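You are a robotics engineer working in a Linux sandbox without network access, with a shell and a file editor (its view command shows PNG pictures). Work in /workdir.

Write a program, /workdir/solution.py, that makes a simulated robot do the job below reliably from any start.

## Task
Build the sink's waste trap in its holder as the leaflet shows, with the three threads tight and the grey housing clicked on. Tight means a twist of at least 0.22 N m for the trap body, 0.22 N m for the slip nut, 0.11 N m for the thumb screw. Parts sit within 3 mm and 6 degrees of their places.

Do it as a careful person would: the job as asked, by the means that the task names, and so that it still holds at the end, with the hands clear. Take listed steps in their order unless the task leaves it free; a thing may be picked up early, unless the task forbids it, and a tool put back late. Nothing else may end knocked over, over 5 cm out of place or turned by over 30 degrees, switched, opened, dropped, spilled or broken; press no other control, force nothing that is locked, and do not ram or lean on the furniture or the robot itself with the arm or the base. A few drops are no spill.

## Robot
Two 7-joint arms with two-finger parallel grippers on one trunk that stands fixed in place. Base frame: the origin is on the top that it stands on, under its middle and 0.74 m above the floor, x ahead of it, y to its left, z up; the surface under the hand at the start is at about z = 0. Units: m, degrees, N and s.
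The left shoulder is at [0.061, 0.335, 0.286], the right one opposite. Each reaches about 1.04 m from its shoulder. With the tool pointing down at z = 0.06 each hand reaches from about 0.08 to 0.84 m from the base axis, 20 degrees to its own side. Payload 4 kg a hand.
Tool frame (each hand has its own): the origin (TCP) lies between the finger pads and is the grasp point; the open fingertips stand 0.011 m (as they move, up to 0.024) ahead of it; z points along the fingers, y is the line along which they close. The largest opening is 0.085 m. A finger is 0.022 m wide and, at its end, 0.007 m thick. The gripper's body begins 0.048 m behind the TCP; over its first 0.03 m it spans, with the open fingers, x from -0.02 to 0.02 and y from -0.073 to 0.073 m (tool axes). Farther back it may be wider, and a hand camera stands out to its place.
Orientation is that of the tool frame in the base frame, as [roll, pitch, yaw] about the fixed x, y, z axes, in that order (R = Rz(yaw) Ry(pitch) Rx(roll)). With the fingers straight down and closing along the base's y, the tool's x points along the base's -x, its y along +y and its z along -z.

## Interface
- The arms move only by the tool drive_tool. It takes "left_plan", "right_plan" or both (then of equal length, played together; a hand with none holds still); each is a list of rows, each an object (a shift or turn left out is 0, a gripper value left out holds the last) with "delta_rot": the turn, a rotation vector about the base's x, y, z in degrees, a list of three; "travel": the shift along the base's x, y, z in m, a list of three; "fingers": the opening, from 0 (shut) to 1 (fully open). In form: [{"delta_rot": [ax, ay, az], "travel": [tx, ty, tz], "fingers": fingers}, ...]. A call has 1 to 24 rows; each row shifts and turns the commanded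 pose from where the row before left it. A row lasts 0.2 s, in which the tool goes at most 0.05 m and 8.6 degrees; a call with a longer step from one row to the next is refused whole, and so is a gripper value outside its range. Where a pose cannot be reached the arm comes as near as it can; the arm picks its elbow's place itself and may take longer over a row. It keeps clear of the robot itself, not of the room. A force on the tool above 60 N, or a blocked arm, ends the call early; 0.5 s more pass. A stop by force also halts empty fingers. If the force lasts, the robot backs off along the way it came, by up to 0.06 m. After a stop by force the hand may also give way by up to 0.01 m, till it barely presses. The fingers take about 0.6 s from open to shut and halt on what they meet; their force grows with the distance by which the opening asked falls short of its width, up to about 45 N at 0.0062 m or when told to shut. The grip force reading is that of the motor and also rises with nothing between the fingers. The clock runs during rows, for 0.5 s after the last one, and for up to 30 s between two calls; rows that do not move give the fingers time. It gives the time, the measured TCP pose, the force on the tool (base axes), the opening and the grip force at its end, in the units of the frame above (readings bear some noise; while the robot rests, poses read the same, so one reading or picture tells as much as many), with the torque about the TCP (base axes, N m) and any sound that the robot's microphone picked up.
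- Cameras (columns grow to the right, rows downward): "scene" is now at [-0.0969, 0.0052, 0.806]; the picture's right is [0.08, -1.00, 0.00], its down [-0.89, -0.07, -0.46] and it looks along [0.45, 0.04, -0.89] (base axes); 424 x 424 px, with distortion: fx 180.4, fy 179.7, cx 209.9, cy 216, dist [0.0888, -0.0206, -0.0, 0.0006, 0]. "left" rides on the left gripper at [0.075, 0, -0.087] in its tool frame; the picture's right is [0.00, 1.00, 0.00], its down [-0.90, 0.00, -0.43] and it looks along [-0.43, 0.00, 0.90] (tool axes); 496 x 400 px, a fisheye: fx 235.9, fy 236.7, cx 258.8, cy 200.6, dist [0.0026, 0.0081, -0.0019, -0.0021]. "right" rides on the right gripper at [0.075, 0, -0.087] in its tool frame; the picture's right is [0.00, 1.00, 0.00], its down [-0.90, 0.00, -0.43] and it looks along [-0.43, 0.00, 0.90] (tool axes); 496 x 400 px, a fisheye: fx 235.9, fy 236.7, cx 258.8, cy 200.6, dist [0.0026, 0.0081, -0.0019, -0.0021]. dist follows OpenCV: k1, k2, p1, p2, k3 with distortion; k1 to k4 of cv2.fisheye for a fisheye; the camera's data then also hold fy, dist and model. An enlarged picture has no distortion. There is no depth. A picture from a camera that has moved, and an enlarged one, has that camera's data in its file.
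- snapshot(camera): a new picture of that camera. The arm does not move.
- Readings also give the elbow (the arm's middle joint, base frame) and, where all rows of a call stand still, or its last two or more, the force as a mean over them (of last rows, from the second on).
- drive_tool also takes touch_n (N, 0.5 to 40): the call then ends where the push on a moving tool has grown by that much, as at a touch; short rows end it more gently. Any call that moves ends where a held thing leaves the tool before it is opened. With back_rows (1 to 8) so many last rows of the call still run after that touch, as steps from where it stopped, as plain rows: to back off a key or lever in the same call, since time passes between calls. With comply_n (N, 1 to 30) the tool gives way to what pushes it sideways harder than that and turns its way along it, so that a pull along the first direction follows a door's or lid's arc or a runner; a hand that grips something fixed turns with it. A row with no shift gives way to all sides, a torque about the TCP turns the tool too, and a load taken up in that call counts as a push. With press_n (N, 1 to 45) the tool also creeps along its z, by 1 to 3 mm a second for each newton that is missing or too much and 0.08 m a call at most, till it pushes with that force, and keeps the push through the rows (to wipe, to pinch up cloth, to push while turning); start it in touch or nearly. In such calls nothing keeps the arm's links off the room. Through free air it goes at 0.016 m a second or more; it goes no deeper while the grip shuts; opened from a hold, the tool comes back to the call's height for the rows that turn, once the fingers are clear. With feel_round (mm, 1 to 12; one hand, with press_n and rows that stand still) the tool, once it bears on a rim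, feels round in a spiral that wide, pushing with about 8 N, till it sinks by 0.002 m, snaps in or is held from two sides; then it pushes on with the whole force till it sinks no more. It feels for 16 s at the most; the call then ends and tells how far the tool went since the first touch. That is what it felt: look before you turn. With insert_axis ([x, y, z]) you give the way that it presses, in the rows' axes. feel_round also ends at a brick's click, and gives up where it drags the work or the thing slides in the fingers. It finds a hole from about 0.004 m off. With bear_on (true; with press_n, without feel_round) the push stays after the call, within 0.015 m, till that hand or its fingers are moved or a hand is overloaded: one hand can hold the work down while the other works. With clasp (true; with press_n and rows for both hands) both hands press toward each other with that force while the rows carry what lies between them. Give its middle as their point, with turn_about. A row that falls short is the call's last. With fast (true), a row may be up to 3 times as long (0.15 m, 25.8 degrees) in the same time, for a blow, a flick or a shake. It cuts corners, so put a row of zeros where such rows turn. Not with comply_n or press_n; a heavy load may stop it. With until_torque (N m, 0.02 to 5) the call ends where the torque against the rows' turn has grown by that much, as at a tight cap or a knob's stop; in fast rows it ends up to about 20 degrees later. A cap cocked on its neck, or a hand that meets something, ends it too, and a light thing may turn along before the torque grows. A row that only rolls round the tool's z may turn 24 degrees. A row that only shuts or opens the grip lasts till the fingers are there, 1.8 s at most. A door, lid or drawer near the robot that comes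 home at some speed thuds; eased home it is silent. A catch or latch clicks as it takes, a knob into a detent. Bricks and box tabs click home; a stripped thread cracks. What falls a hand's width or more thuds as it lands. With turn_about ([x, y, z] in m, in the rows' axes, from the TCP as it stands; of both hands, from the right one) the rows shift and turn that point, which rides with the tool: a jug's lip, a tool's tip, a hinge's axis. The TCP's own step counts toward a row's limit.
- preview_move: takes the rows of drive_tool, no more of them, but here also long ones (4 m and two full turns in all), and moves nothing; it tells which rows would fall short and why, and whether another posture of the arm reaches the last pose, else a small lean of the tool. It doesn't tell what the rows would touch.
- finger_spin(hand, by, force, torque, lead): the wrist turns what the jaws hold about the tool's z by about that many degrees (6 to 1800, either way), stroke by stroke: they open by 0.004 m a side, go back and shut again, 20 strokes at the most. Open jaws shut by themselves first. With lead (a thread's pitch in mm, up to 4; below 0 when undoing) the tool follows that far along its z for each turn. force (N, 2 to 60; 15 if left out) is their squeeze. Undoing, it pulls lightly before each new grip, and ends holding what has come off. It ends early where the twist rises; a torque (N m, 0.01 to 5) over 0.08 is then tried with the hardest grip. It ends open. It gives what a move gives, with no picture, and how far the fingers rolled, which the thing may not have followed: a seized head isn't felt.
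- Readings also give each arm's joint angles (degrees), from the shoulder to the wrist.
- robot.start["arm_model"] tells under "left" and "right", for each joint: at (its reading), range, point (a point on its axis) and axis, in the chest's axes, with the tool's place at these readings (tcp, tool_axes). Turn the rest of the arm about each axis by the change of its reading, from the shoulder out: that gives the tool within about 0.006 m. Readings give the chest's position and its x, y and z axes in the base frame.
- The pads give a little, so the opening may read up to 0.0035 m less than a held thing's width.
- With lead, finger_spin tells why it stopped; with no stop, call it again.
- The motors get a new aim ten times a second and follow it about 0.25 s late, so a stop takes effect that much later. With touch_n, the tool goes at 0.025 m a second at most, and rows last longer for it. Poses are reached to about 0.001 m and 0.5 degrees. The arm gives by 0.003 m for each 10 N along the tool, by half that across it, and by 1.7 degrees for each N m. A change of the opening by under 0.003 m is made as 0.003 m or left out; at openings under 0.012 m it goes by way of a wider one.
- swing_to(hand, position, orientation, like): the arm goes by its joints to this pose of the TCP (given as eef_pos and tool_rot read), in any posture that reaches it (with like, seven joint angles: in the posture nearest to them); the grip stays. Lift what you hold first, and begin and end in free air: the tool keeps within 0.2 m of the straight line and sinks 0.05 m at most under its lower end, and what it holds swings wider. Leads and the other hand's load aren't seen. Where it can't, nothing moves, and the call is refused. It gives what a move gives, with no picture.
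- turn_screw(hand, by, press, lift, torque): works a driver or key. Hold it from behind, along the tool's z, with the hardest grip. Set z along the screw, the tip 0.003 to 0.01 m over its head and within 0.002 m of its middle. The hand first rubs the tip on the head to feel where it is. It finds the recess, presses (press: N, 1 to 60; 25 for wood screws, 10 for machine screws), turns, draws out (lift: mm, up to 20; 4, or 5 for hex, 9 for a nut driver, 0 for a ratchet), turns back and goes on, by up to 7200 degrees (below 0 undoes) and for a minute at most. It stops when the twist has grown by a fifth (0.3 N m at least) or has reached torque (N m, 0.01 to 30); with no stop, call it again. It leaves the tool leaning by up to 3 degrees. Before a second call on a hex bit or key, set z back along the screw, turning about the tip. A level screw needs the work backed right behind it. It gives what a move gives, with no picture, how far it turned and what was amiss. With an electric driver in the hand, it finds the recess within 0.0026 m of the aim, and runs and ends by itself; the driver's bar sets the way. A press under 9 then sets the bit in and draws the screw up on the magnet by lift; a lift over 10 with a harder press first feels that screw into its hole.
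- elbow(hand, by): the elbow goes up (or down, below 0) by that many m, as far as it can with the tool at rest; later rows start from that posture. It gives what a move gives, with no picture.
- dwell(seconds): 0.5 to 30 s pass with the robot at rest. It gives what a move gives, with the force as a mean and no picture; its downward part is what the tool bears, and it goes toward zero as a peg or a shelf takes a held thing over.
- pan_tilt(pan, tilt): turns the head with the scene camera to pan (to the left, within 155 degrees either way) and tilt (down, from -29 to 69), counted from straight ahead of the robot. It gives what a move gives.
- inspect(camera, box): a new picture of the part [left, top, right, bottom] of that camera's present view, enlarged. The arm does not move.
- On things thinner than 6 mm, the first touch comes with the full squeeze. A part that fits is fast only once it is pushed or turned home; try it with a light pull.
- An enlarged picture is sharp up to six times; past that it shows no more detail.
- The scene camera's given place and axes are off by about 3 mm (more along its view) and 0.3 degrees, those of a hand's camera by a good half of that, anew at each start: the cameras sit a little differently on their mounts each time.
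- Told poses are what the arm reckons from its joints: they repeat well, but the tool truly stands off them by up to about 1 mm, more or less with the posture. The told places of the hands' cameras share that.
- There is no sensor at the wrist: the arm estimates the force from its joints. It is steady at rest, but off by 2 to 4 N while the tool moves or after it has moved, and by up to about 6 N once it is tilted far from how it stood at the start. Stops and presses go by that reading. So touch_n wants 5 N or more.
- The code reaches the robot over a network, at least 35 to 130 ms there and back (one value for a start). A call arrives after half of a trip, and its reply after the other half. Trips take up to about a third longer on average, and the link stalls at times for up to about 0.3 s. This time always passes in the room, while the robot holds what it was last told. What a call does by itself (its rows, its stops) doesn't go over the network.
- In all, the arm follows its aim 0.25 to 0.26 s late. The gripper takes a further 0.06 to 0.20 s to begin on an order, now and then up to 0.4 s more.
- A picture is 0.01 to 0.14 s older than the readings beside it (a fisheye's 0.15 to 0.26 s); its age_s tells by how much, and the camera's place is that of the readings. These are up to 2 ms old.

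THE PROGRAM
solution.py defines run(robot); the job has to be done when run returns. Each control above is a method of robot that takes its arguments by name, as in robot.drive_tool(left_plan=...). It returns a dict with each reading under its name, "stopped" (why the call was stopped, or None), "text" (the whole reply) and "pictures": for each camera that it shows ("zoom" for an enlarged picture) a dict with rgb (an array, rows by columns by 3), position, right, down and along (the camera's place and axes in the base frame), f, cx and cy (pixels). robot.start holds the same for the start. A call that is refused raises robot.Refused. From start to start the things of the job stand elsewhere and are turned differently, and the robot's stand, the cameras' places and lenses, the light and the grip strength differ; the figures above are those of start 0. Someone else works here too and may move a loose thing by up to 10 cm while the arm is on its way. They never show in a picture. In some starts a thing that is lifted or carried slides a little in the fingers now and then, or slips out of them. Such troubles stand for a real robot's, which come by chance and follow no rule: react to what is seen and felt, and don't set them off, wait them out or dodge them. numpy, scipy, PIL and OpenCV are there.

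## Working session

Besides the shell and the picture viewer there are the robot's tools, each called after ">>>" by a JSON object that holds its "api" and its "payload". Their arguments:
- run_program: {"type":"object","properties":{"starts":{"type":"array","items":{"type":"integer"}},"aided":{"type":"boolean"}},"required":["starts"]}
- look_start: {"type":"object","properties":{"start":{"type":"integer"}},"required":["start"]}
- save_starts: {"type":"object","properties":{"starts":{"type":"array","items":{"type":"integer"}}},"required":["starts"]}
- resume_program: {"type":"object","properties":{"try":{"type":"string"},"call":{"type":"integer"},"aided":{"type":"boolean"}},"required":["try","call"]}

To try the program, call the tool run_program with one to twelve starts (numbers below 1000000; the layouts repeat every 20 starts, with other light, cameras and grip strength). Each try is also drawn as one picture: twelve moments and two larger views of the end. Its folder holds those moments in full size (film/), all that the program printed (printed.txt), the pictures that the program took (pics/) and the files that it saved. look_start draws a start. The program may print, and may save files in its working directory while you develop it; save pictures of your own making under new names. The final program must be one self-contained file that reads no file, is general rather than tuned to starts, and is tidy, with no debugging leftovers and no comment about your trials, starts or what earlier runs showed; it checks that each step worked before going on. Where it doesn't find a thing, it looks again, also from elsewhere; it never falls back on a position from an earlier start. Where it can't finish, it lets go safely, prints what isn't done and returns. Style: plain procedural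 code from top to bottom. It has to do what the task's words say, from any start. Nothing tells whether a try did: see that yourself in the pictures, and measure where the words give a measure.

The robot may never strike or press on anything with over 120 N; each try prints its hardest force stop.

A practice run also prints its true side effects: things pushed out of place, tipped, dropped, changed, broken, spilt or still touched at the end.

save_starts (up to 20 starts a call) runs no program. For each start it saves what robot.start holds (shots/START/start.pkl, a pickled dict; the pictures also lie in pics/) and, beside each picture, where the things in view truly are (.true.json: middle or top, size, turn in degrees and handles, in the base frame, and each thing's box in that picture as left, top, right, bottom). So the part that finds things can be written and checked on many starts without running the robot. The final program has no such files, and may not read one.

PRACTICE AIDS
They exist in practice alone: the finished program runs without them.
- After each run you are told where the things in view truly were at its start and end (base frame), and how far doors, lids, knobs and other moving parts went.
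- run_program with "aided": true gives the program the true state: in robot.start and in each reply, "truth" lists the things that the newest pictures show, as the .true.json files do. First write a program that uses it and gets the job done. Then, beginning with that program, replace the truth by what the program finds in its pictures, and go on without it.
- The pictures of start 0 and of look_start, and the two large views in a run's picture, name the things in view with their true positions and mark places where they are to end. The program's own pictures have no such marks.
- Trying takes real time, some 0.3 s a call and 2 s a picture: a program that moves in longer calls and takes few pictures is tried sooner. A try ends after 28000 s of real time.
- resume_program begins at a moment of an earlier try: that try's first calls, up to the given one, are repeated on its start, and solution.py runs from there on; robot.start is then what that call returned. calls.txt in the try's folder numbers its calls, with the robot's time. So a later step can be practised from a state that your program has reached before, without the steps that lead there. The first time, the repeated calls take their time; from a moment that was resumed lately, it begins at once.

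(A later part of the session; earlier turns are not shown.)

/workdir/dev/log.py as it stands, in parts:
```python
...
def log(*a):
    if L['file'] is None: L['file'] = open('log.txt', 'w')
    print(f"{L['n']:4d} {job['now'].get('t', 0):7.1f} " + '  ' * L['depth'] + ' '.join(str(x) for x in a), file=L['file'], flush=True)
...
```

```bash
cd /workdir/runs/038_start0; grep -v '^ *[0-9]* *[0-9.]* *\. ' log.txt | cut -c1-230 | head -150
```

```text
   3    17.3 > get_bearings 
   3    17.3   > survey 
  13    18.4     found block [288.9 269.4 0.0] tilt 0.0 yaw 0
  13    18.4     found seal [266.0 91.9 9.0] tilt 0.0 yaw 0
  13    18.4     found washer [352.2 89.0 9.0] tilt 0.0 yaw 0
  13    18.4     found gasket [437.6 86.6 9.0] tilt 0.0 yaw 0
  13    18.4     found body [390.3 -235.0 28.4] tilt 90.0 yaw -85
  13    18.4     found holder [350.2 -47.4 0.0] tilt 0.0 yaw 0
  13    18.4     found nut [173.9 113.8 0.0] tilt 0.0 yaw 0
  13    18.4     found strainer [442.6 -130.1 0.0] tilt 0.0 yaw 0
  13    18.4     found housing [452.5 247.8 0.0] tilt 0.0 yaw 0
  13    18.4     found cup [139.5 -59.9 0.0] tilt 0.0 yaw 0
  13    18.4     found screw [243.1 1.3 10.1] tilt 90.0 yaw 142
  13    18.4     found tube [241.9 -85.1 0.0] tilt 0.0 yaw 0
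  13    18.4     missing ['pipe']
  13    18.4   > look_down 
  17    53.2     missing ['pipe']
  17    53.2   > look_down 
  22    69.7     missing ['pipe']
  22    69.7   > calibrate left
  25    84.5     fit holder q=0.89 [349.6 -50.1 3.7] tilt 0.0 yaw 0 
  28    87.4     fit holder q=0.89 [349.3 -50.2 4.1] tilt 0.0 yaw 0 
  31   101.6     fit holder q=0.90 [348.0 -50.0 3.9] tilt 0.0 yaw 0 
  34   104.4     fit holder q=0.90 [347.8 -49.7 4.1] tilt 0.0 yaw 0 
  37   112.7     fit holder q=0.90 [348.2 -51.4 3.7] tilt 0.0 yaw 0 
  40   115.5     fit holder q=0.90 [348.5 -51.2 3.7] tilt 0.0 yaw 0 
  40   115.5   < calibrate [348.6 -50.5 0.0] tilt 0.0 yaw 0 mounts [-0.1 -1.4 3.7][-0.1  -0.15 -0.07] [0.0 0.0 0.0][0. 0. 0.] 
  40   115.5   > calibrate right
  46   130.9     fit holder q=0.89 [349.6 -48.4 0.9] tilt 0.0 yaw -0 
  49   133.8     fit holder q=0.88 [349.8 -48.6 0.6] tilt 0.0 yaw -0 
  52   142.1     fit holder q=0.89 [348.2 -48.9 0.6] tilt 0.0 yaw 0 
  55   145.1     fit holder q=0.89 [347.9 -48.7 0.6] tilt 0.0 yaw 0 
  58   159.3     fit holder q=0.89 [349.0 -49.5 0.4] tilt 0.0 yaw 0 
  61   162.2     fit holder q=0.89 [349.0 -49.7 0.5] tilt 0.0 yaw 0 
  61   162.2   < calibrate [348.9 -49.0 0.0] tilt 0.0 yaw 0 mounts [-0.1 -1.4 3.7][-0.1  -0.15 -0.07] [-0.3 0.3 0.8][-0.04  0.02  0.04] 
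  61   162.2 > install cup
  61   162.2   > pick_up cup left lean 0 w 56.5 room 25.0
  67   181.7     > look_at left cup
  68   181.7       fit cup q=0.74 [138.7 -62.8 0.0] tilt 0.0 yaw 0 | TRUE [138.0 -62.0 31.0] tilt 0 yaw -163.0 z [0.0 62.0] err [0.7 -0.8 0.0]
  68   181.7     < look_at [138.7 -62.8 0.0] tilt 0.0 yaw 0 colour [0.22]
  74   192.2   > set_in cup left lean 0 w 56.5 room 25.0
  74   192.2     > line_up cup left lean 0 w 56.5 room 25.0
  79   197.7       fit cup q=0.70 [348.6 -50.6 48.9] tilt 0.5 yaw 0 | TRUE [349.0 -50.0 79.0] tilt 0 yaw -163.0 z [48.0 111.0] err [-0.3 -0.4 0.9]
  79   197.7       held cup q=0.70 [348.6 -50.6 48.9] tilt 0.5 yaw -0 moved [-0.5 -1.0 0.7] | TRUE [349.0 -50.0 79.0] tilt 0 yaw -163.0 z [48.0 111.0] err [-0.3 -0.4 0.9]
  83   201.2       fit cup q=0.68 [348.6 -49.7 35.1] tilt 0.3 yaw 0 | TRUE [349.0 -49.0 66.0] tilt 1 yaw -163.0 z [34.0 97.0] err [-0.5 -0.6 0.1]
  83   201.2       held cup q=0.68 [348.6 -49.7 35.1] tilt 0.3 yaw 0 moved [-0.4 -0.5 -0.3] | TRUE [349.0 -49.0 66.0] tilt 1 yaw -163.0 z [34.0 97.0] err [-0.5 -0.6 0.1]
  88   208.9     > lower cup left lean 1 w 56.5 room 25.0 
  89   210.2     < lower 22.9 
  89   210.2     > find_hexagon cup left lean 1 w 56.5 room 25.0
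  91   213.3     > lower cup left lean 1 w 56.5 room 25.0 
  92   214.3     < lower 12.5 
  92   214.3     > let_go left 
  94   217.4     > look_in_trap left cup
  95   217.4       fit cup q=0.76 [348.5 -50.8 12.4] tilt 0.0 yaw 0 | TRUE [348.0 -50.0 43.0] tilt 0 yaw -149.0 z [12.0 74.0] err [0.5 -0.8 0.4]
  95   217.4     < look_in_trap [348.5 -50.8 12.4] tilt 0.0 yaw 0 colour [0.25, 0.19, 0.17, 0.23, 0.2, 0.16, 0.17]
  95   217.4 > install seal
  95   217.4   > pick_up seal left lean 0 w 3.7 room 18.7
  99   224.1     > look_at left seal
 100   224.1       fit seal q=0.84 [265.8 88.2 9.0] tilt 0.0 yaw 0 | TRUE [265.0 89.0 11.0] tilt 0 yaw -92.0 z [9.0 13.0] err [0.8 -0.8 -0.0]
 100   224.1     < look_at [265.8 88.2 9.0] tilt 0.0 yaw 0 colour [0.46]
 109   238.9   > set_in seal left lean 0 w 3.7 room 18.7
 109   238.9     > line_up seal left lean 0 w 3.7 room 18.7
 113   243.3       fit seal q=0.75 [347.8 -49.5 101.2] tilt 0.0 yaw 0 | TRUE [348.0 -49.0 102.0] tilt 1 yaw -92.0 z [100.0 105.0] err [-0.2 -0.5 1.2]
 113   243.3       held seal q=0.75 [347.8 -49.5 101.2] tilt 0.0 yaw 0 moved [-1.3 0.1 1.5] | TRUE [348.0 -49.0 102.0] tilt 1 yaw -92.0 z [100.0 105.0] err [-0.2 -0.5 1.2]
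 117   246.9       fit seal q=0.77 [348.3 -50.9 86.0] tilt 0.0 yaw 0 | TRUE [349.0 -50.0 87.0] tilt 1 yaw -92.0 z [85.0 89.0] err [-0.7 -0.9 0.9]
 117   246.9       held seal q=0.76 [348.3 -50.9 86.0] tilt 0.0 yaw 0 moved [-0.2 0.1 0.1] | TRUE [349.0 -50.0 87.0] tilt 1 yaw -92.0 z [85.0 89.0] err [-0.7 -0.9 0.9]
 127   261.3     > let_go left 
 129   264.9     > settle_ring left seal
 129   264.9       > look_in_trap left seal
 130   264.9         fit seal q=0.80 [348.6 -50.6 57.5] tilt 0.0 yaw 0 | TRUE [348.0 -50.0 59.0] tilt 0 yaw -92.0 z [57.0 61.0] err [0.6 -0.6 0.4]
 130   264.9       < look_in_trap [348.6 -50.6 57.5] tilt 0.0 yaw 0 colour [0.41, 0.46, 0.33, 0.38, 0.17, 0.16, 0.11, 0.04, 0.03]
 130   264.9 > install tube
 130   264.9   > pick_up tube right lean 0 w 32.0 room 21.9
 136   281.9     > look_at right tube
 137   281.9       fit tube q=0.65 [240.9 -86.5 0.0] tilt 0.0 yaw 0 | TRUE [240.0 -87.0 30.0] tilt 0 yaw 105.0 z [0.0 60.0] err [0.9 0.5 0.0]
 137   281.9     < look_at [240.9 -86.5 0.0] tilt 0.0 yaw 0 colour [0.25]
 146   296.5   > set_in tube right lean 0 w 32.0 room 21.9
 146   296.5     > line_up tube right lean 0 w 32.0 room 21.9
 150   300.5       fit tube q=0.69 [349.2 -50.0 99.9] tilt 0.4 yaw 0 | TRUE [348.0 -50.0 130.0] tilt 0 yaw 105.0 z [99.0 160.0] err [1.2 0.3 -0.1]
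 150   300.5       held tube q=0.69 [349.2 -50.0 99.9] tilt 0.4 yaw 0 moved [0.5 -0.1 0.4] | TRUE [348.0 -50.0 130.0] tilt 0 yaw 105.0 z [99.0 160.0] err [1.2 0.3 -0.1]
 154   304.0       fit tube q=0.66 [348.2 -51.0 86.3] tilt 0.1 yaw 0 | TRUE [348.0 -52.0 116.0] tilt 0 yaw 105.0 z [86.0 146.0] err [0.2 1.0 0.3]
 154   304.0       held tube q=0.66 [348.2 -51.0 86.3] tilt 0.1 yaw 0 moved [-0.1 0.1 0.3] | TRUE [348.0 -52.0 116.0] tilt 0 yaw 105.0 z [86.0 146.0] err [0.2 1.0 0.3]
 159   311.7     > lower tube right lean 1 w 32.0 room 21.9 
 160   316.6     < lower 37.5 
 160   316.6     > let_go right 
 162   319.9     > look_in_trap right tube
 163   319.9       fit tube q=0.69 [348.7 -48.8 37.8] tilt 0.0 yaw 0 | TRUE [348.0 -50.0 67.0] tilt 0 yaw 105.0 z [37.0 97.0] err [0.7 1.2 0.8]
 163   319.9     < look_in_trap [348.7 -48.8 37.8] tilt 0.0 yaw 0 colour [0.27, 0.3, 0.27, 0.27, 0.27, 0.23, 0.14, 0.24, 0.23, 0.19, 0.17, 0.16, 0.19, 0.16, 0.14, 0.16]
 163   319.9 > install body
 163   319.9   > regrip body
 163   319.9     > pick_up body left lean 90 w 40.3 room 25.0
 171   342.4       > look_at left body
 172   342.4         fit body q=0.68 [388.0 -236.9 27.8] tilt 89.3 yaw -86 | TRUE [347.0 -256.0 25.0] tilt 90 yaw -86.0 z [-12.0 62.0] err [0.1 15.8 3.3]
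 172   342.4       < look_at [388.0 -236.9 27.8] tilt 89.3 yaw -86 colour [0.56]
 181   357.2     > put_down left
 184   368.6       fit body q=0.78 [270.8 -257.9 69.9] tilt 91.3 yaw 100 | TRUE [308.0 -234.0 65.0] tilt 91 yaw 99.0 z [27.0 102.0] err [3.3 -17.3 4.0]
 184   368.6       held body q=0.78 [270.8 -257.9 69.9] tilt 91.3 yaw 100 moved [1.2 -1.5 2.2] | TRUE [308.0 -234.0 65.0] tilt 91 yaw 99.0 z [27.0 102.0] err [3.3 -17.3 4.0]
 190   378.9       > let_go left
 192   382.6       > look_at left body
 193   382.6         fit body q=0.60 [268.8 -256.8 28.3] tilt 90.0 yaw 99 | TRUE [307.0 -234.0 25.0] tilt 90 yaw 98.0 z [-12.0 62.0] err [2.3 -16.7 3.3]
 193   382.6       < look_at [268.8 -256.8 28.3] tilt 90.0 yaw 99 colour [0.69]
 193   382.6   > regrip body
 193   382.6     > pick_up body right lean 45 w 40.3 room 20.8
 201   400.9       > look_at right body
 202   400.9         fit body q=0.65 [268.4 -255.0 28.6] tilt 90.4 yaw 99 | TRUE [307.0 -234.0 25.0] tilt 90 yaw 98.0 z [-12.0 62.0] err [1.9 -14.9 3.3]
 202   400.9       < look_at [268.4 -255.0 28.6] tilt 90.4 yaw 99 colour [0.47]
 211   416.1     > put_down right
 211   416.1       REFUSED swing_to swing_to was refused: it found no way there; nothing moved
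 211   416.1       !! put_down: swing_to was refused: it found no way there; nothing moved 
 211   416.1     !! regrip: swing_to was refused: it found no way there; nothing moved 
 211   416.1   !! install: swing_to was refused: it found no way there; nothing moved 
 211   416.1 > withdraw 
 213   419.4 > install body
 213   419.4   > put_down right
 216   430.3     fit body q=0.78 [370.9 -229.7 39.8] tilt 0.5 yaw 179 | TRUE [353.0 -230.0 82.0] tilt 1 yaw 179.0 z [40.0 123.0] err [17.9 -0.1 -1.2]
 216   430.3     held body q=0.78 [370.9 -229.7 39.8] tilt 0.5 yaw 179 moved [0.7 0.0 -0.2] | TRUE [353.0 -230.0 82.0] tilt 1 yaw 179.0 z [40.0 123.0] err [17.9 -0.1 -1.2]
 218   435.1     > let_go right
 220   438.8     > look_at right body
 221   438.8       fit body q=0.70 [370.6 -230.1 0.0] tilt 0.0 yaw 179 | TRUE [352.0 -230.0 41.0] tilt 0 yaw 180.0 z [0.0 82.0] err [18.6 -0.1 0.0]
 221   438.8     < look_at [370.6 -230.1 0.0] tilt 0.0 yaw 179 colour [0.52]
 221   438.8   > pick_up body right lean 0 w 40.3 room 25.0
 225   446.3     > look_at right body
 226   446.3       fit body q=0.70 [370.2 -228.6 0.0] tilt 0.0 yaw 178 | TRUE [352.0 -230.0 41.0] tilt 0 yaw 180.0 z [0.0 82.0] err [18.2 1.4 0.0]
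 226   446.3     < look_at [370.2 -228.6 0.0] tilt 0.0 yaw 178 colour [0.48]
 235   460.9   > set_in body right lean 0 w 40.3 room 25.0
 235   460.9     > line_up body right lean 0 w 40.3 room 25.0
 239   468.5       fit body q=0.64 [348.1 -50.0 121.8] tilt 0.3 yaw -66 | TRUE [355.0 -66.0 164.0] tilt 0 yaw -66.0 z [123.0 205.0] err [-6.8 15.8 -1.2]
 239   468.5       held body q=0.64 [348.1 -50.0 121.8] tilt 0.3 yaw -66 moved [-0.7 -0.2 -1.0] | TRUE [355.0 -66.0 164.0] tilt 0 yaw -66.0 z [123.0 205.0] err [-6.8 15.8 -1.2]
 243   472.9       fit body q=0.62 [349.0 -50.3 85.9] tilt 0.2 yaw -66 | TRUE [356.0 -66.0 128.0] tilt 0 yaw -66.0 z [87.0 169.0] err [-7.1 15.6 -1.1]
 243   472.9       held body q=0.61 [349.0 -50.3 85.9] tilt 0.2 yaw -66 moved [-0.2 0.4 -0.1] | TRUE [356.0 -66.0 128.0] tilt 0 yaw -66.0 z [87.0 169.0] err [-7.1 15.6 -1.1]
 248   480.6     > lower body right lean 0 w 40.3 room 25.0 
 249   482.7     < lower 65.9 
 249   482.7     > let_go right 
 251   486.1     > look_in_trap right body
 252   486.1       fit body q=0.68 [348.2 -50.2 66.4] tilt 0.0 yaw 118 | TRUE [355.0 -66.0 108.0] tilt 0 yaw -65.0 z [67.0 149.0] err [-6.8 15.8 -0.6]
 252   486.1     < look_in_trap [348.2 -50.2 66.4] tilt 0.0 yaw 118 colour [0.35, 0.35, 0.39, 0.38, 0.35, 0.36, 0.35, 0.37, 0.37, 0.34, 0.34, 0.38, 0.39, 0.42, 0.39, 0.38, 0.4, 0.36, 0.33, 0.34, 0.32, 0.35, 0.35, 0.35, 0.37, 0.41,
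 252   486.1   > tighten body
 252   486.1     > grip_in_trap body 
 255   497.5       > look_in_trap right body
 256   497.5         fit body q=0.70 [349.4 -49.0 67.7] tilt 0.0 yaw -65 | TRUE [355.0 -66.0 108.0] tilt 0 yaw -65.0 z [67.0 149.0] err [-5.6 17.0 0.7]
 256   497.5       < look_in_trap [349.4 -49.0 67.7] tilt 0.0 yaw -65 colour [0.48, 0.45, 0.46, 0.49, 0.49, 0.47, 0.49, 0.5, 0.51, 0.48, 0.5, 0.51, 0.47, 0.5, 0.5, 0.48, 0.51, 0.5, 0.48, 0.5, 0.5, 0.49, 0.5, 0.49, 0.5, 0.49, 0.48,
 268   618.7     > look_in_trap right body
 269   618.7       fit body q=0.70 [349.0 -49.4 60.8] tilt 0.0 yaw -84 | TRUE [350.0 -67.0 102.0] tilt 0 yaw -84.0 z [61.0 143.0] err [-1.0 17.6 -0.2]
 269   618.7     < look_in_trap [349.0 -49.4 60.8] tilt 0.0 yaw -84 colour [0.46, 0.46, 0.42, 0.45, 0.48, 0.42, 0.45, 0.48, 0.44, 0.47, 0.46, 0.45, 0.46, 0.45, 0.48, 0.47, 0.5, 0.46, 0.47, 0.45, 0.46, 0.46, 0.44, 0.42, 0.44, 0.43,
 269   618.7 > install pipe
 269   618.7   > survey 
 281   629.8     missing ['pipe']
 281   629.8   > look_down 
 285   642.9     missing ['pipe']
 285   642.9   > look_down 
```

View /workdir/runs/038_start0/film.png

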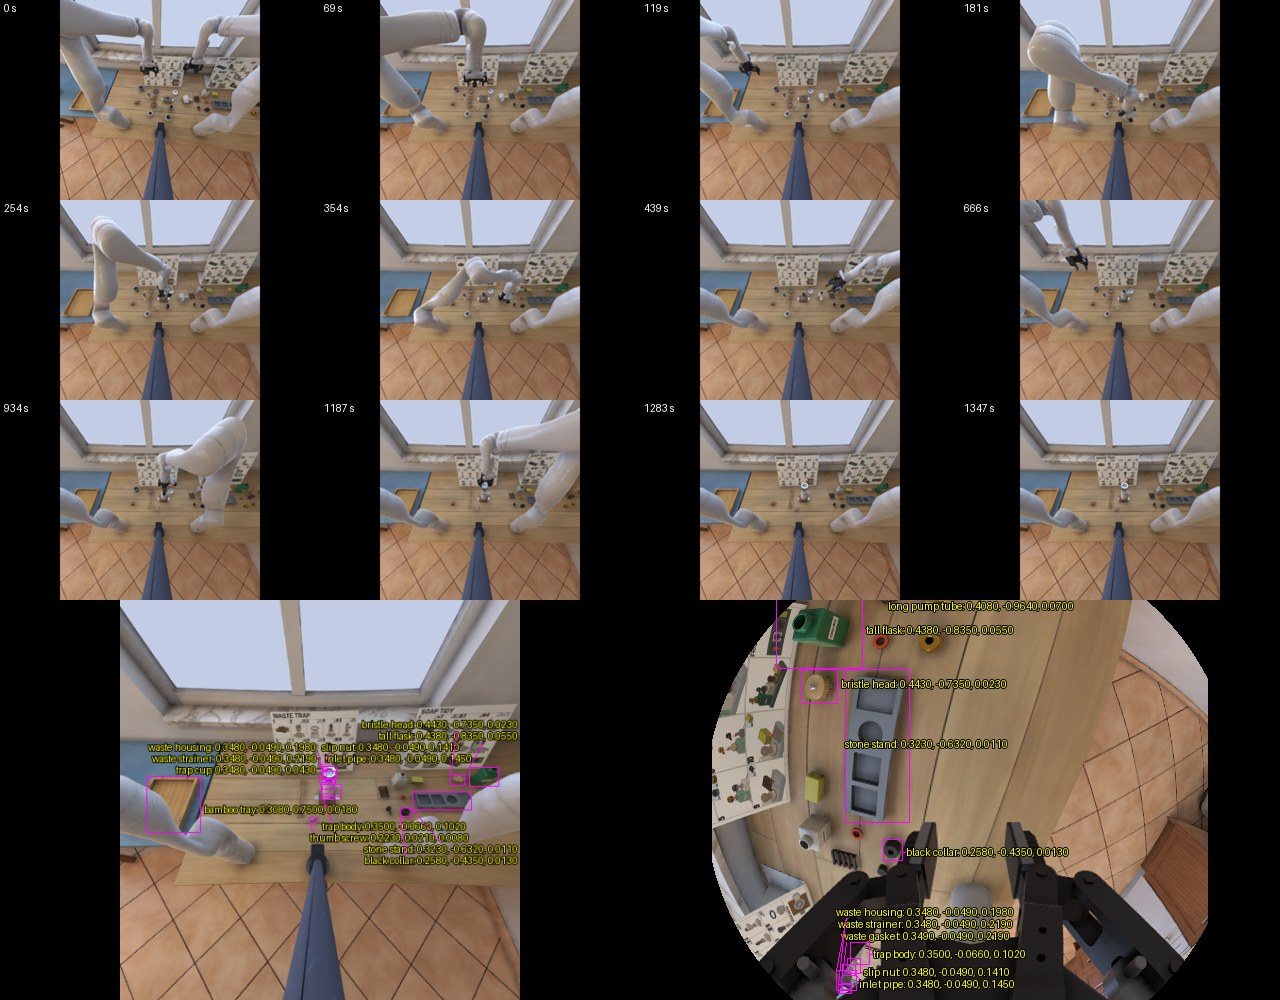

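```bash
cd /workdir/runs/038_start0; cat > /workdir/dev/lg.sh <<'EOF'
#!/bin/bash
# lg.sh run from to [all]   -> log lines between call numbers
f=$(ls -d /workdir/runs/$1*)/log.txt
awk -v a=$2 -v b=$3 '($1+0>=a && $1+0<=b) || $1 !~ /^[0-9]+$/' $f | if [ -z "$4" ]; then grep -v '^ *[0-9]* *[0-9.]* *\. \|^ *[0-9]* *[0-9.]* *fit [a-z]* .*XXX' ; else cat; fi | sed 's/  */ /g; s/colour \(\[[^]]\{0,40\}\).*/col \1/' | cut -c1-${W:-190}
EOF
chmod +x /workdir/dev/lg.sh; /workdir/dev/lg.sh 038 285 999 | grep -v '^[0-9. ]*held\|^[0-9. ]*> l\|^[0-9. ]*> s[eu]' | cut -c1-150
```

```text
 285 642.9 missing ['pipe']
 290 659.4 missing ['pipe']
 294 666.7 found pipe [341.9 138.8 0.0] tilt 0.0 yaw 0
 294 666.7 missing []
 294 666.7 > pick_up pipe left lean 0 w 32.0 room 25.0
 298 674.1 fit pipe q=0.85 [341.4 139.4 0.0] tilt 0.0 yaw 0 | TRUE [341.0 140.0 48.0] tilt 0 yaw -9.0 z [0.0 96.0] err [0.4 -0.6 0.0]
 298 674.1 < look_at [341.4 139.4 0.0] tilt 0.0 yaw 0 col [0.26
 311 693.5 fit pipe q=0.84 [349.5 -50.6 167.8] tilt 0.4 yaw 0 | TRUE [349.0 -50.0 216.0] tilt 0 yaw -9.0 z [168.0 264.0] err [0.2 -0.4 -0.2]
 315 696.9 fit pipe q=0.78 [348.7 -49.7 155.6] tilt 0.3 yaw -0 | TRUE [349.0 -49.0 203.0] tilt 0 yaw -9.0 z [155.0 251.0] err [-0.1 -0.5 0.6]
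 319 706.7 < lower 97.5 
 322 710.2 fit pipe q=0.79 [348.9 -51.2 97.2] tilt 0.0 yaw 0 | TRUE [348.0 -51.0 145.0] tilt 0 yaw -9.0 z [97.0 193.0] err [0.9 -0.2 0.2]
 322 710.2 < look_in_trap [348.9 -51.2 97.2] tilt 0.0 yaw 0 col [0.26, 0.2, 0.2, 0.3, 0.25, 0.24, 0.23, 0
 322 710.2 > install washer
 322 710.2 > pick_up washer left lean 0 w 3.8 room 25.0
 328 718.8 fit washer q=0.88 [349.7 85.5 9.0] tilt 0.0 yaw 0 | TRUE [349.0 86.0 12.0] tilt 0 yaw -92.0 z [9.0 15.0] err [0.7 -0.5 0.0]
 328 718.8 < look_at [349.7 85.5 9.0] tilt 0.0 yaw 0 col [0.54
 339 735.7 fit washer q=0.82 [347.2 -49.3 218.7] tilt 0.0 yaw 0 | TRUE [347.0 -49.0 221.0] tilt 1 yaw -91.0 z [218.0 225.0] err [0.2 -0.3 0.7]
 343 739.1 fit washer q=0.80 [348.5 -50.6 205.4] tilt 0.0 yaw 0 | TRUE [349.0 -50.0 208.0] tilt 1 yaw -91.0 z [205.0 211.0] err [-0.5 -0.6 0.5]
 354 754.2 fit washer q=0.84 [347.3 -51.3 143.7] tilt 0.0 yaw 0 | TRUE [348.0 -50.0 146.0] tilt 0 yaw -103.0 z [143.0 149.0] err [-0.7 -1.3 0.8]
 354 754.2 < look_in_trap [347.3 -51.3 143.7] tilt 0.0 yaw 0 col [0.36, 0.38, 0.33, 0.31, 0.24, 0.18, 0.15
 354 754.2 > install nut
 354 754.2 > pick_up nut right lean 0 w 50.0 room 25.0
 362 774.1 fit nut q=0.68 [173.0 111.1 0.0] tilt 0.0 yaw 0 | TRUE [173.0 110.0 12.0] tilt 0 yaw 148.0 z [0.0 24.0] err [0.0 1.1 0.1]
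 362 774.1 < look_at [173.0 111.1 0.0] tilt 0.0 yaw 0 col [0.54
 372 789.3 fit nut q=0.74 [349.1 -50.3 218.5] tilt 0.4 yaw 0 | TRUE [348.0 -51.0 230.0] tilt 0 yaw 148.0 z [218.0 242.0] err [1.0 0.7 0.6]
 376 792.8 fit nut q=0.74 [348.5 -51.0 204.8] tilt 0.2 yaw 0 | TRUE [348.0 -52.0 217.0] tilt 0 yaw 148.0 z [204.0 229.0] err [0.6 1.0 -0.1]
 383 808.2 < lower 135.3 
 386 811.5 fit nut q=0.46 [349.0 -48.9 134.3] tilt 0.0 yaw 0 | TRUE [348.0 -50.0 147.0] tilt 0 yaw 147.0 z [135.0 159.0] err [1.0 1.1 -0.6]
 386 811.5 < look_in_trap [349.0 -48.9 134.3] tilt 0.0 yaw 0 col [0.67, 0.65, 0.65, 0.65, 0.68, 0.55, 0.61
 386 811.5 > tighten nut
 386 811.5 > grip_in_trap nut 
 391 822.5 fit nut q=0.54 [348.8 -48.6 135.1] tilt 0.0 yaw 0 | TRUE [348.0 -50.0 147.0] tilt 0 yaw 147.0 z [135.0 159.0] err [0.8 1.4 0.2]
 391 822.5 < look_in_trap [348.8 -48.6 135.1] tilt 0.0 yaw 0 col [0.64, 0.65, 0.64, 0.67, 0.61, 0.57, 0.59
 410 952.1 fit nut q=0.51 [349.0 -49.5 128.7] tilt 0.0 yaw 0 | TRUE [348.0 -50.0 141.0] tilt 0 yaw 125.0 z [129.0 153.0] err [1.0 0.5 -0.2]
 410 952.1 < look_in_trap [349.0 -49.5 128.7] tilt 0.0 yaw 0 col [0.7, 0.68, 0.63, 0.63, 0.65, 0.6, 0.51, 
 410 952.1 > install housing
 410 952.1 > pick_up housing left lean 0 w 57.8 room 25.0
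 417 969.7 fit housing q=0.81 [450.9 242.6 0.0] tilt 0.0 yaw 0 | TRUE [451.0 243.0 23.0] tilt 0 yaw -177.0 z [0.0 46.0] err [-0.1 -0.4 0.0]
 417 969.7 < look_at [450.9 242.6 0.0] tilt 0.0 yaw 0 col [0.39
 429 988.1 fit housing q=0.75 [349.6 -50.0 218.1] tilt 0.2 yaw 0 | TRUE [349.0 -49.0 241.0] tilt 0 yaw -176.0 z [218.0 264.0] err [0.5 -1.0 0.1]
 433 991.6 fit housing q=0.77 [349.5 -51.0 204.3] tilt 0.3 yaw 0 | TRUE [349.0 -50.0 227.0] tilt 0 yaw -176.0 z [204.0 250.0] err [0.6 -1.0 0.3]
 435 996.5 < lower 175.8 
 438 1000.0 fit housing q=0.82 [348.6 -50.9 176.3] tilt 0.0 yaw 0 | TRUE [348.0 -50.0 199.0] tilt 0 yaw -176.0 z [176.0 222.0] err [0.6 -0.9 0.3]
 438 1000.0 < look_in_trap [348.6 -50.9 176.3] tilt 0.0 yaw 0 col [0.37, 0.37, 0.37, 0.36, 0.28, 0.31, 0.24
 438 1000.0 > click_housing 
 438 1000.0 > grip_in_trap housing
 442 1005.5 fit housing q=0.82 [349.1 -51.3 176.1] tilt 0.0 yaw 0 | TRUE [348.0 -50.0 199.0] tilt 0 yaw -176.0 z [176.0 222.0] err [1.1 -1.3 0.1]
 442 1005.5 < look_in_trap [349.1 -51.3 176.1] tilt 0.0 yaw 0 col [0.37, 0.37, 0.36, 0.31, 0.31, 0.31, 0.3,
 454 1024.7 fit housing q=0.82 [348.6 -51.2 174.9] tilt 0.0 yaw 0 | TRUE [348.0 -50.0 198.0] tilt 0 yaw -175.0 z [175.0 221.0] err [0.6 -1.2 -0.1]
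 454 1024.7 < look_in_trap [348.6 -51.2 174.9] tilt 0.0 yaw 0 col [0.36, 0.37, 0.31, 0.27, 0.24, 0.23, 0.22
 454 1024.7 > install gasket
 454 1024.7 > pick_up gasket left lean 0 w 5.8 room 25.0
 460 1035.1 fit gasket q=0.88 [433.5 82.8 9.0] tilt 0.0 yaw 0 | TRUE [433.0 83.0 11.0] tilt 0 yaw -92.0 z [9.0 14.0] err [0.5 -0.2 0.3]
 460 1035.1 < look_at [433.5 82.8 9.0] tilt 0.0 yaw 0 col [0.62
 467 1047.9 !! line_up: the arm was stopped: stopped (left hand): the held thing left the tool; the commanded pose is now the measured one 
 467 1047.9 !! set_in: the arm was stopped: stopped (left hand): the held thing left the tool; the commanded pose is now the measured one 
 467 1047.9 !! install: the arm was stopped: stopped (left hand): the held thing left the tool; the commanded pose is now the measured one 
 467 1047.9 > withdraw 
 469 1052.0 > install gasket
 481 1059.2 found gasket [431.6 87.9 4.5] tilt 0.0 yaw 0
 481 1059.2 missing []
 481 1059.2 > pick_up gasket left lean 0 w 5.8 room 2.3
 486 1072.6 fit gasket q=0.87 [427.8 85.5 9.0] tilt 0.0 yaw 0 | TRUE [427.0 86.0 11.0] tilt 0 yaw -107.0 z [9.0 14.0] err [0.8 -0.5 0.3]
 486 1072.6 < look_at [427.8 85.5 9.0] tilt 0.0 yaw 0 col [0.61
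 500 1093.0 fit gasket q=0.74 [348.3 -48.9 247.0] tilt 0.0 yaw -0 | TRUE [348.0 -48.0 249.0] tilt 1 yaw -107.0 z [246.0 252.0] err [0.3 -0.9 0.3]
 504 1096.3 fit gasket q=0.76 [349.0 -50.7 232.8] tilt 0.0 yaw -0 | TRUE [349.0 -50.0 234.0] tilt 1 yaw -107.0 z [232.0 237.0] err [0.0 -0.7 1.1]
 517 1113.9 fit gasket q=0.84 [348.9 -49.9 217.3] tilt 0.0 yaw 0 | TRUE [349.0 -50.0 219.0] tilt 0 yaw -107.0 z [217.0 222.0] err [-0.1 0.1 0.6]
 517 1113.9 < look_in_trap [348.9 -49.9 217.3] tilt 0.0 yaw 0 col [0.52, 0.57, 0.43, 0.38
 517 1113.9 > install strainer
 517 1113.9 > pick_up strainer right lean 0 w 58.8 room 20.7
 525 1134.3 fit strainer q=0.84 [440.1 -132.1 0.0] tilt 0.0 yaw 0 | TRUE [439.0 -132.0 6.0] tilt 0 yaw 93.0 z [0.0 12.0] err [1.1 -0.1 0.0]
 525 1134.3 < look_at [440.1 -132.1 0.0] tilt 0.0 yaw 0 col [0.52
 538 1155.9 fit strainer q=0.82 [349.7 -50.1 247.1] tilt 1.4 yaw -0 | TRUE [349.0 -51.0 253.0] tilt 1 yaw 93.0 z [246.0 260.0] err [0.7 1.0 0.2]
 542 1159.3 fit strainer q=0.83 [348.3 -51.2 234.1] tilt 0.1 yaw -0 | TRUE [348.0 -52.0 240.0] tilt 0 yaw 93.0 z [234.0 246.0] err [0.3 0.8 0.2]
 548 1168.9 < lower 215.9 
 549 1170.2 < lower 215.6 
 551 1188.7 < lower 215.0 
 551 1188.7 !! set_in: the strainer does not go in 
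 551 1188.7 !! install: the strainer does not go in 
 551 1188.7 > withdraw 
 553 1191.7 > install strainer
 556 1193.9 fit strainer q=0.83 [349.0 -49.8 247.0] tilt 0.1 yaw -0 | TRUE [349.0 -50.0 253.0] tilt 0 yaw 93.0 z [247.0 259.0] err [-0.0 0.2 0.1]
 560 1197.2 fit strainer q=0.84 [349.0 -51.6 234.3] tilt 0.2 yaw -0 | TRUE [348.0 -52.0 240.0] tilt 0 yaw 93.0 z [234.0 246.0] err [1.0 0.4 0.4]
 563 1202.9 < lower 214.3 
 566 1206.0 fit strainer q=0.84 [348.6 -48.6 212.7] tilt 0.0 yaw 0 | TRUE [348.0 -49.0 219.0] tilt 0 yaw 93.0 z [213.0 225.0] err [0.6 0.4 -0.2]
 566 1206.0 < look_in_trap [348.6 -48.6 212.7] tilt 0.0 yaw 0 col [0.54, 0.54, 0.54, 0.57, 0.53, 0.44
 566 1206.0 > install screw
 566 1206.0 > regrip screw
 566 1206.0 > pick_up screw right lean 45 w 20.2 room 20.8
 571 1218.3 fit screw q=0.61 [242.0 -2.5 10.1] tilt 90.0 yaw 141 | TRUE [226.0 11.0 10.0] tilt 90 yaw -39.0 z [0.0 20.0] err [0.1 -0.5 0.1]
 571 1218.3 < look_at [242.0 -2.5 10.1] tilt 90.0 yaw 141 col [0.59
 577 1228.0 !! pick_up: the screw could not be lifted [0.59]
 577 1228.0 !! regrip: the screw could not be lifted [0.59]
 577 1228.0 !! install: the screw could not be lifted [0.59]
 577 1228.0 > withdraw 
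 579 1231.9 > install screw
 593 1245.8 found screw [203.2 29.4 0.0] tilt 0.0 yaw 0
 593 1245.8 missing []
 593 1245.8 > pick_up screw left lean 0 w 20.2 room 25.0
 598 1261.8 fit screw q=0.37 [209.3 20.0 0.0] tilt 0.0 yaw 0 | TRUE [223.0 21.0 8.0] tilt 75 yaw 34.0 z [-10.0 26.0] err [-13.7 -1.0 12.5]
 598 1261.8 < look_at [209.3 20.0 0.0] tilt 0.0 yaw 0 col [0.42
 603 1270.8 !! pick_up: the fingers did not get hold of the screw [0.42]
 603 1270.8 !! install: the fingers did not get hold of the screw [0.42]
 603 1270.8 > withdraw 
 605 1274.7 > install screw
 617 1283.4 found screw [203.2 29.4 0.0] tilt 0.0 yaw 0
 617 1283.4 missing []
 617 1283.4 > pick_up screw left lean 0 w 20.2 room 25.0
 622 1299.1 fit screw q=0.34 [208.2 19.1 0.0] tilt 0.0 yaw 0 | TRUE [223.0 21.0 8.0] tilt 75 yaw 34.0 z [-10.0 26.0] err [-14.8 -1.9 12.5]
 622 1299.1 !! look_at: the screw is not where it was seen 
 622 1299.1 !! pick_up: the screw is not where it was seen 
 622 1299.1 !! install: the screw is not where it was seen 
 622 1299.1 > withdraw 
 624 1303.1 > install screw
 636 1311.8 found screw [237.4 5.3 10.1] tilt 90.0 yaw 132
 636 1311.8 missing []
 636 1311.8 > regrip screw
 636 1311.8 > pick_up screw right lean 55 w 20.2 room 20.5
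 642 1330.7 fit screw q=0.31 [236.8 4.4 10.1] tilt 90.0 yaw 130 | TRUE [223.0 21.0 8.0] tilt 75 yaw 34.0 z [-10.0 26.0] err [0.7 -0.9 2.1]
 642 1330.7 !! look_at: the screw is not where it was seen 
 642 1330.7 !! pick_up: the screw is not where it was seen 
 642 1330.7 !! regrip: the screw is not where it was seen 
 642 1330.7 !! install: the screw is not where it was seen 
 642 1330.7 > withdraw 
 644 1334.8 > install screw
 657 1346.5 found screw [495.2 -491.5 10.1] tilt 90.0 yaw 166
 657 1346.5 missing []
 657 1346.5 > regrip screw
 657 1346.5 !! regrip: no hand can get at the screw 
 657 1346.5 !! install: no hand can get at the screw 
 657 1346.5 > withdraw 
 657 1346.5 > install screw
 657 1346.5 > regrip screw
 657 1346.5 !! regrip: no hand can get at the screw 
 657 1346.5 !! install: no hand can get at the screw 
 657 1346.5 > withdraw 
 657 1346.5 > install screw
 657 1346.5 > regrip screw
 657 1346.5 !! regrip: no hand can get at the screw 
 657 1346.5 !! install: no hand can get at the screw 
 657 1346.5 > withdraw 
 657 1346.5 > install screw
 657 1346.5 > regrip screw
 657 1346.5 !! regrip: no hand can get at the screw 
 657 1346.5 !! install: no hand can get at the screw 
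 657 1346.5 > withdraw 
 657 1346.5 end; real 544 cpu 90
```

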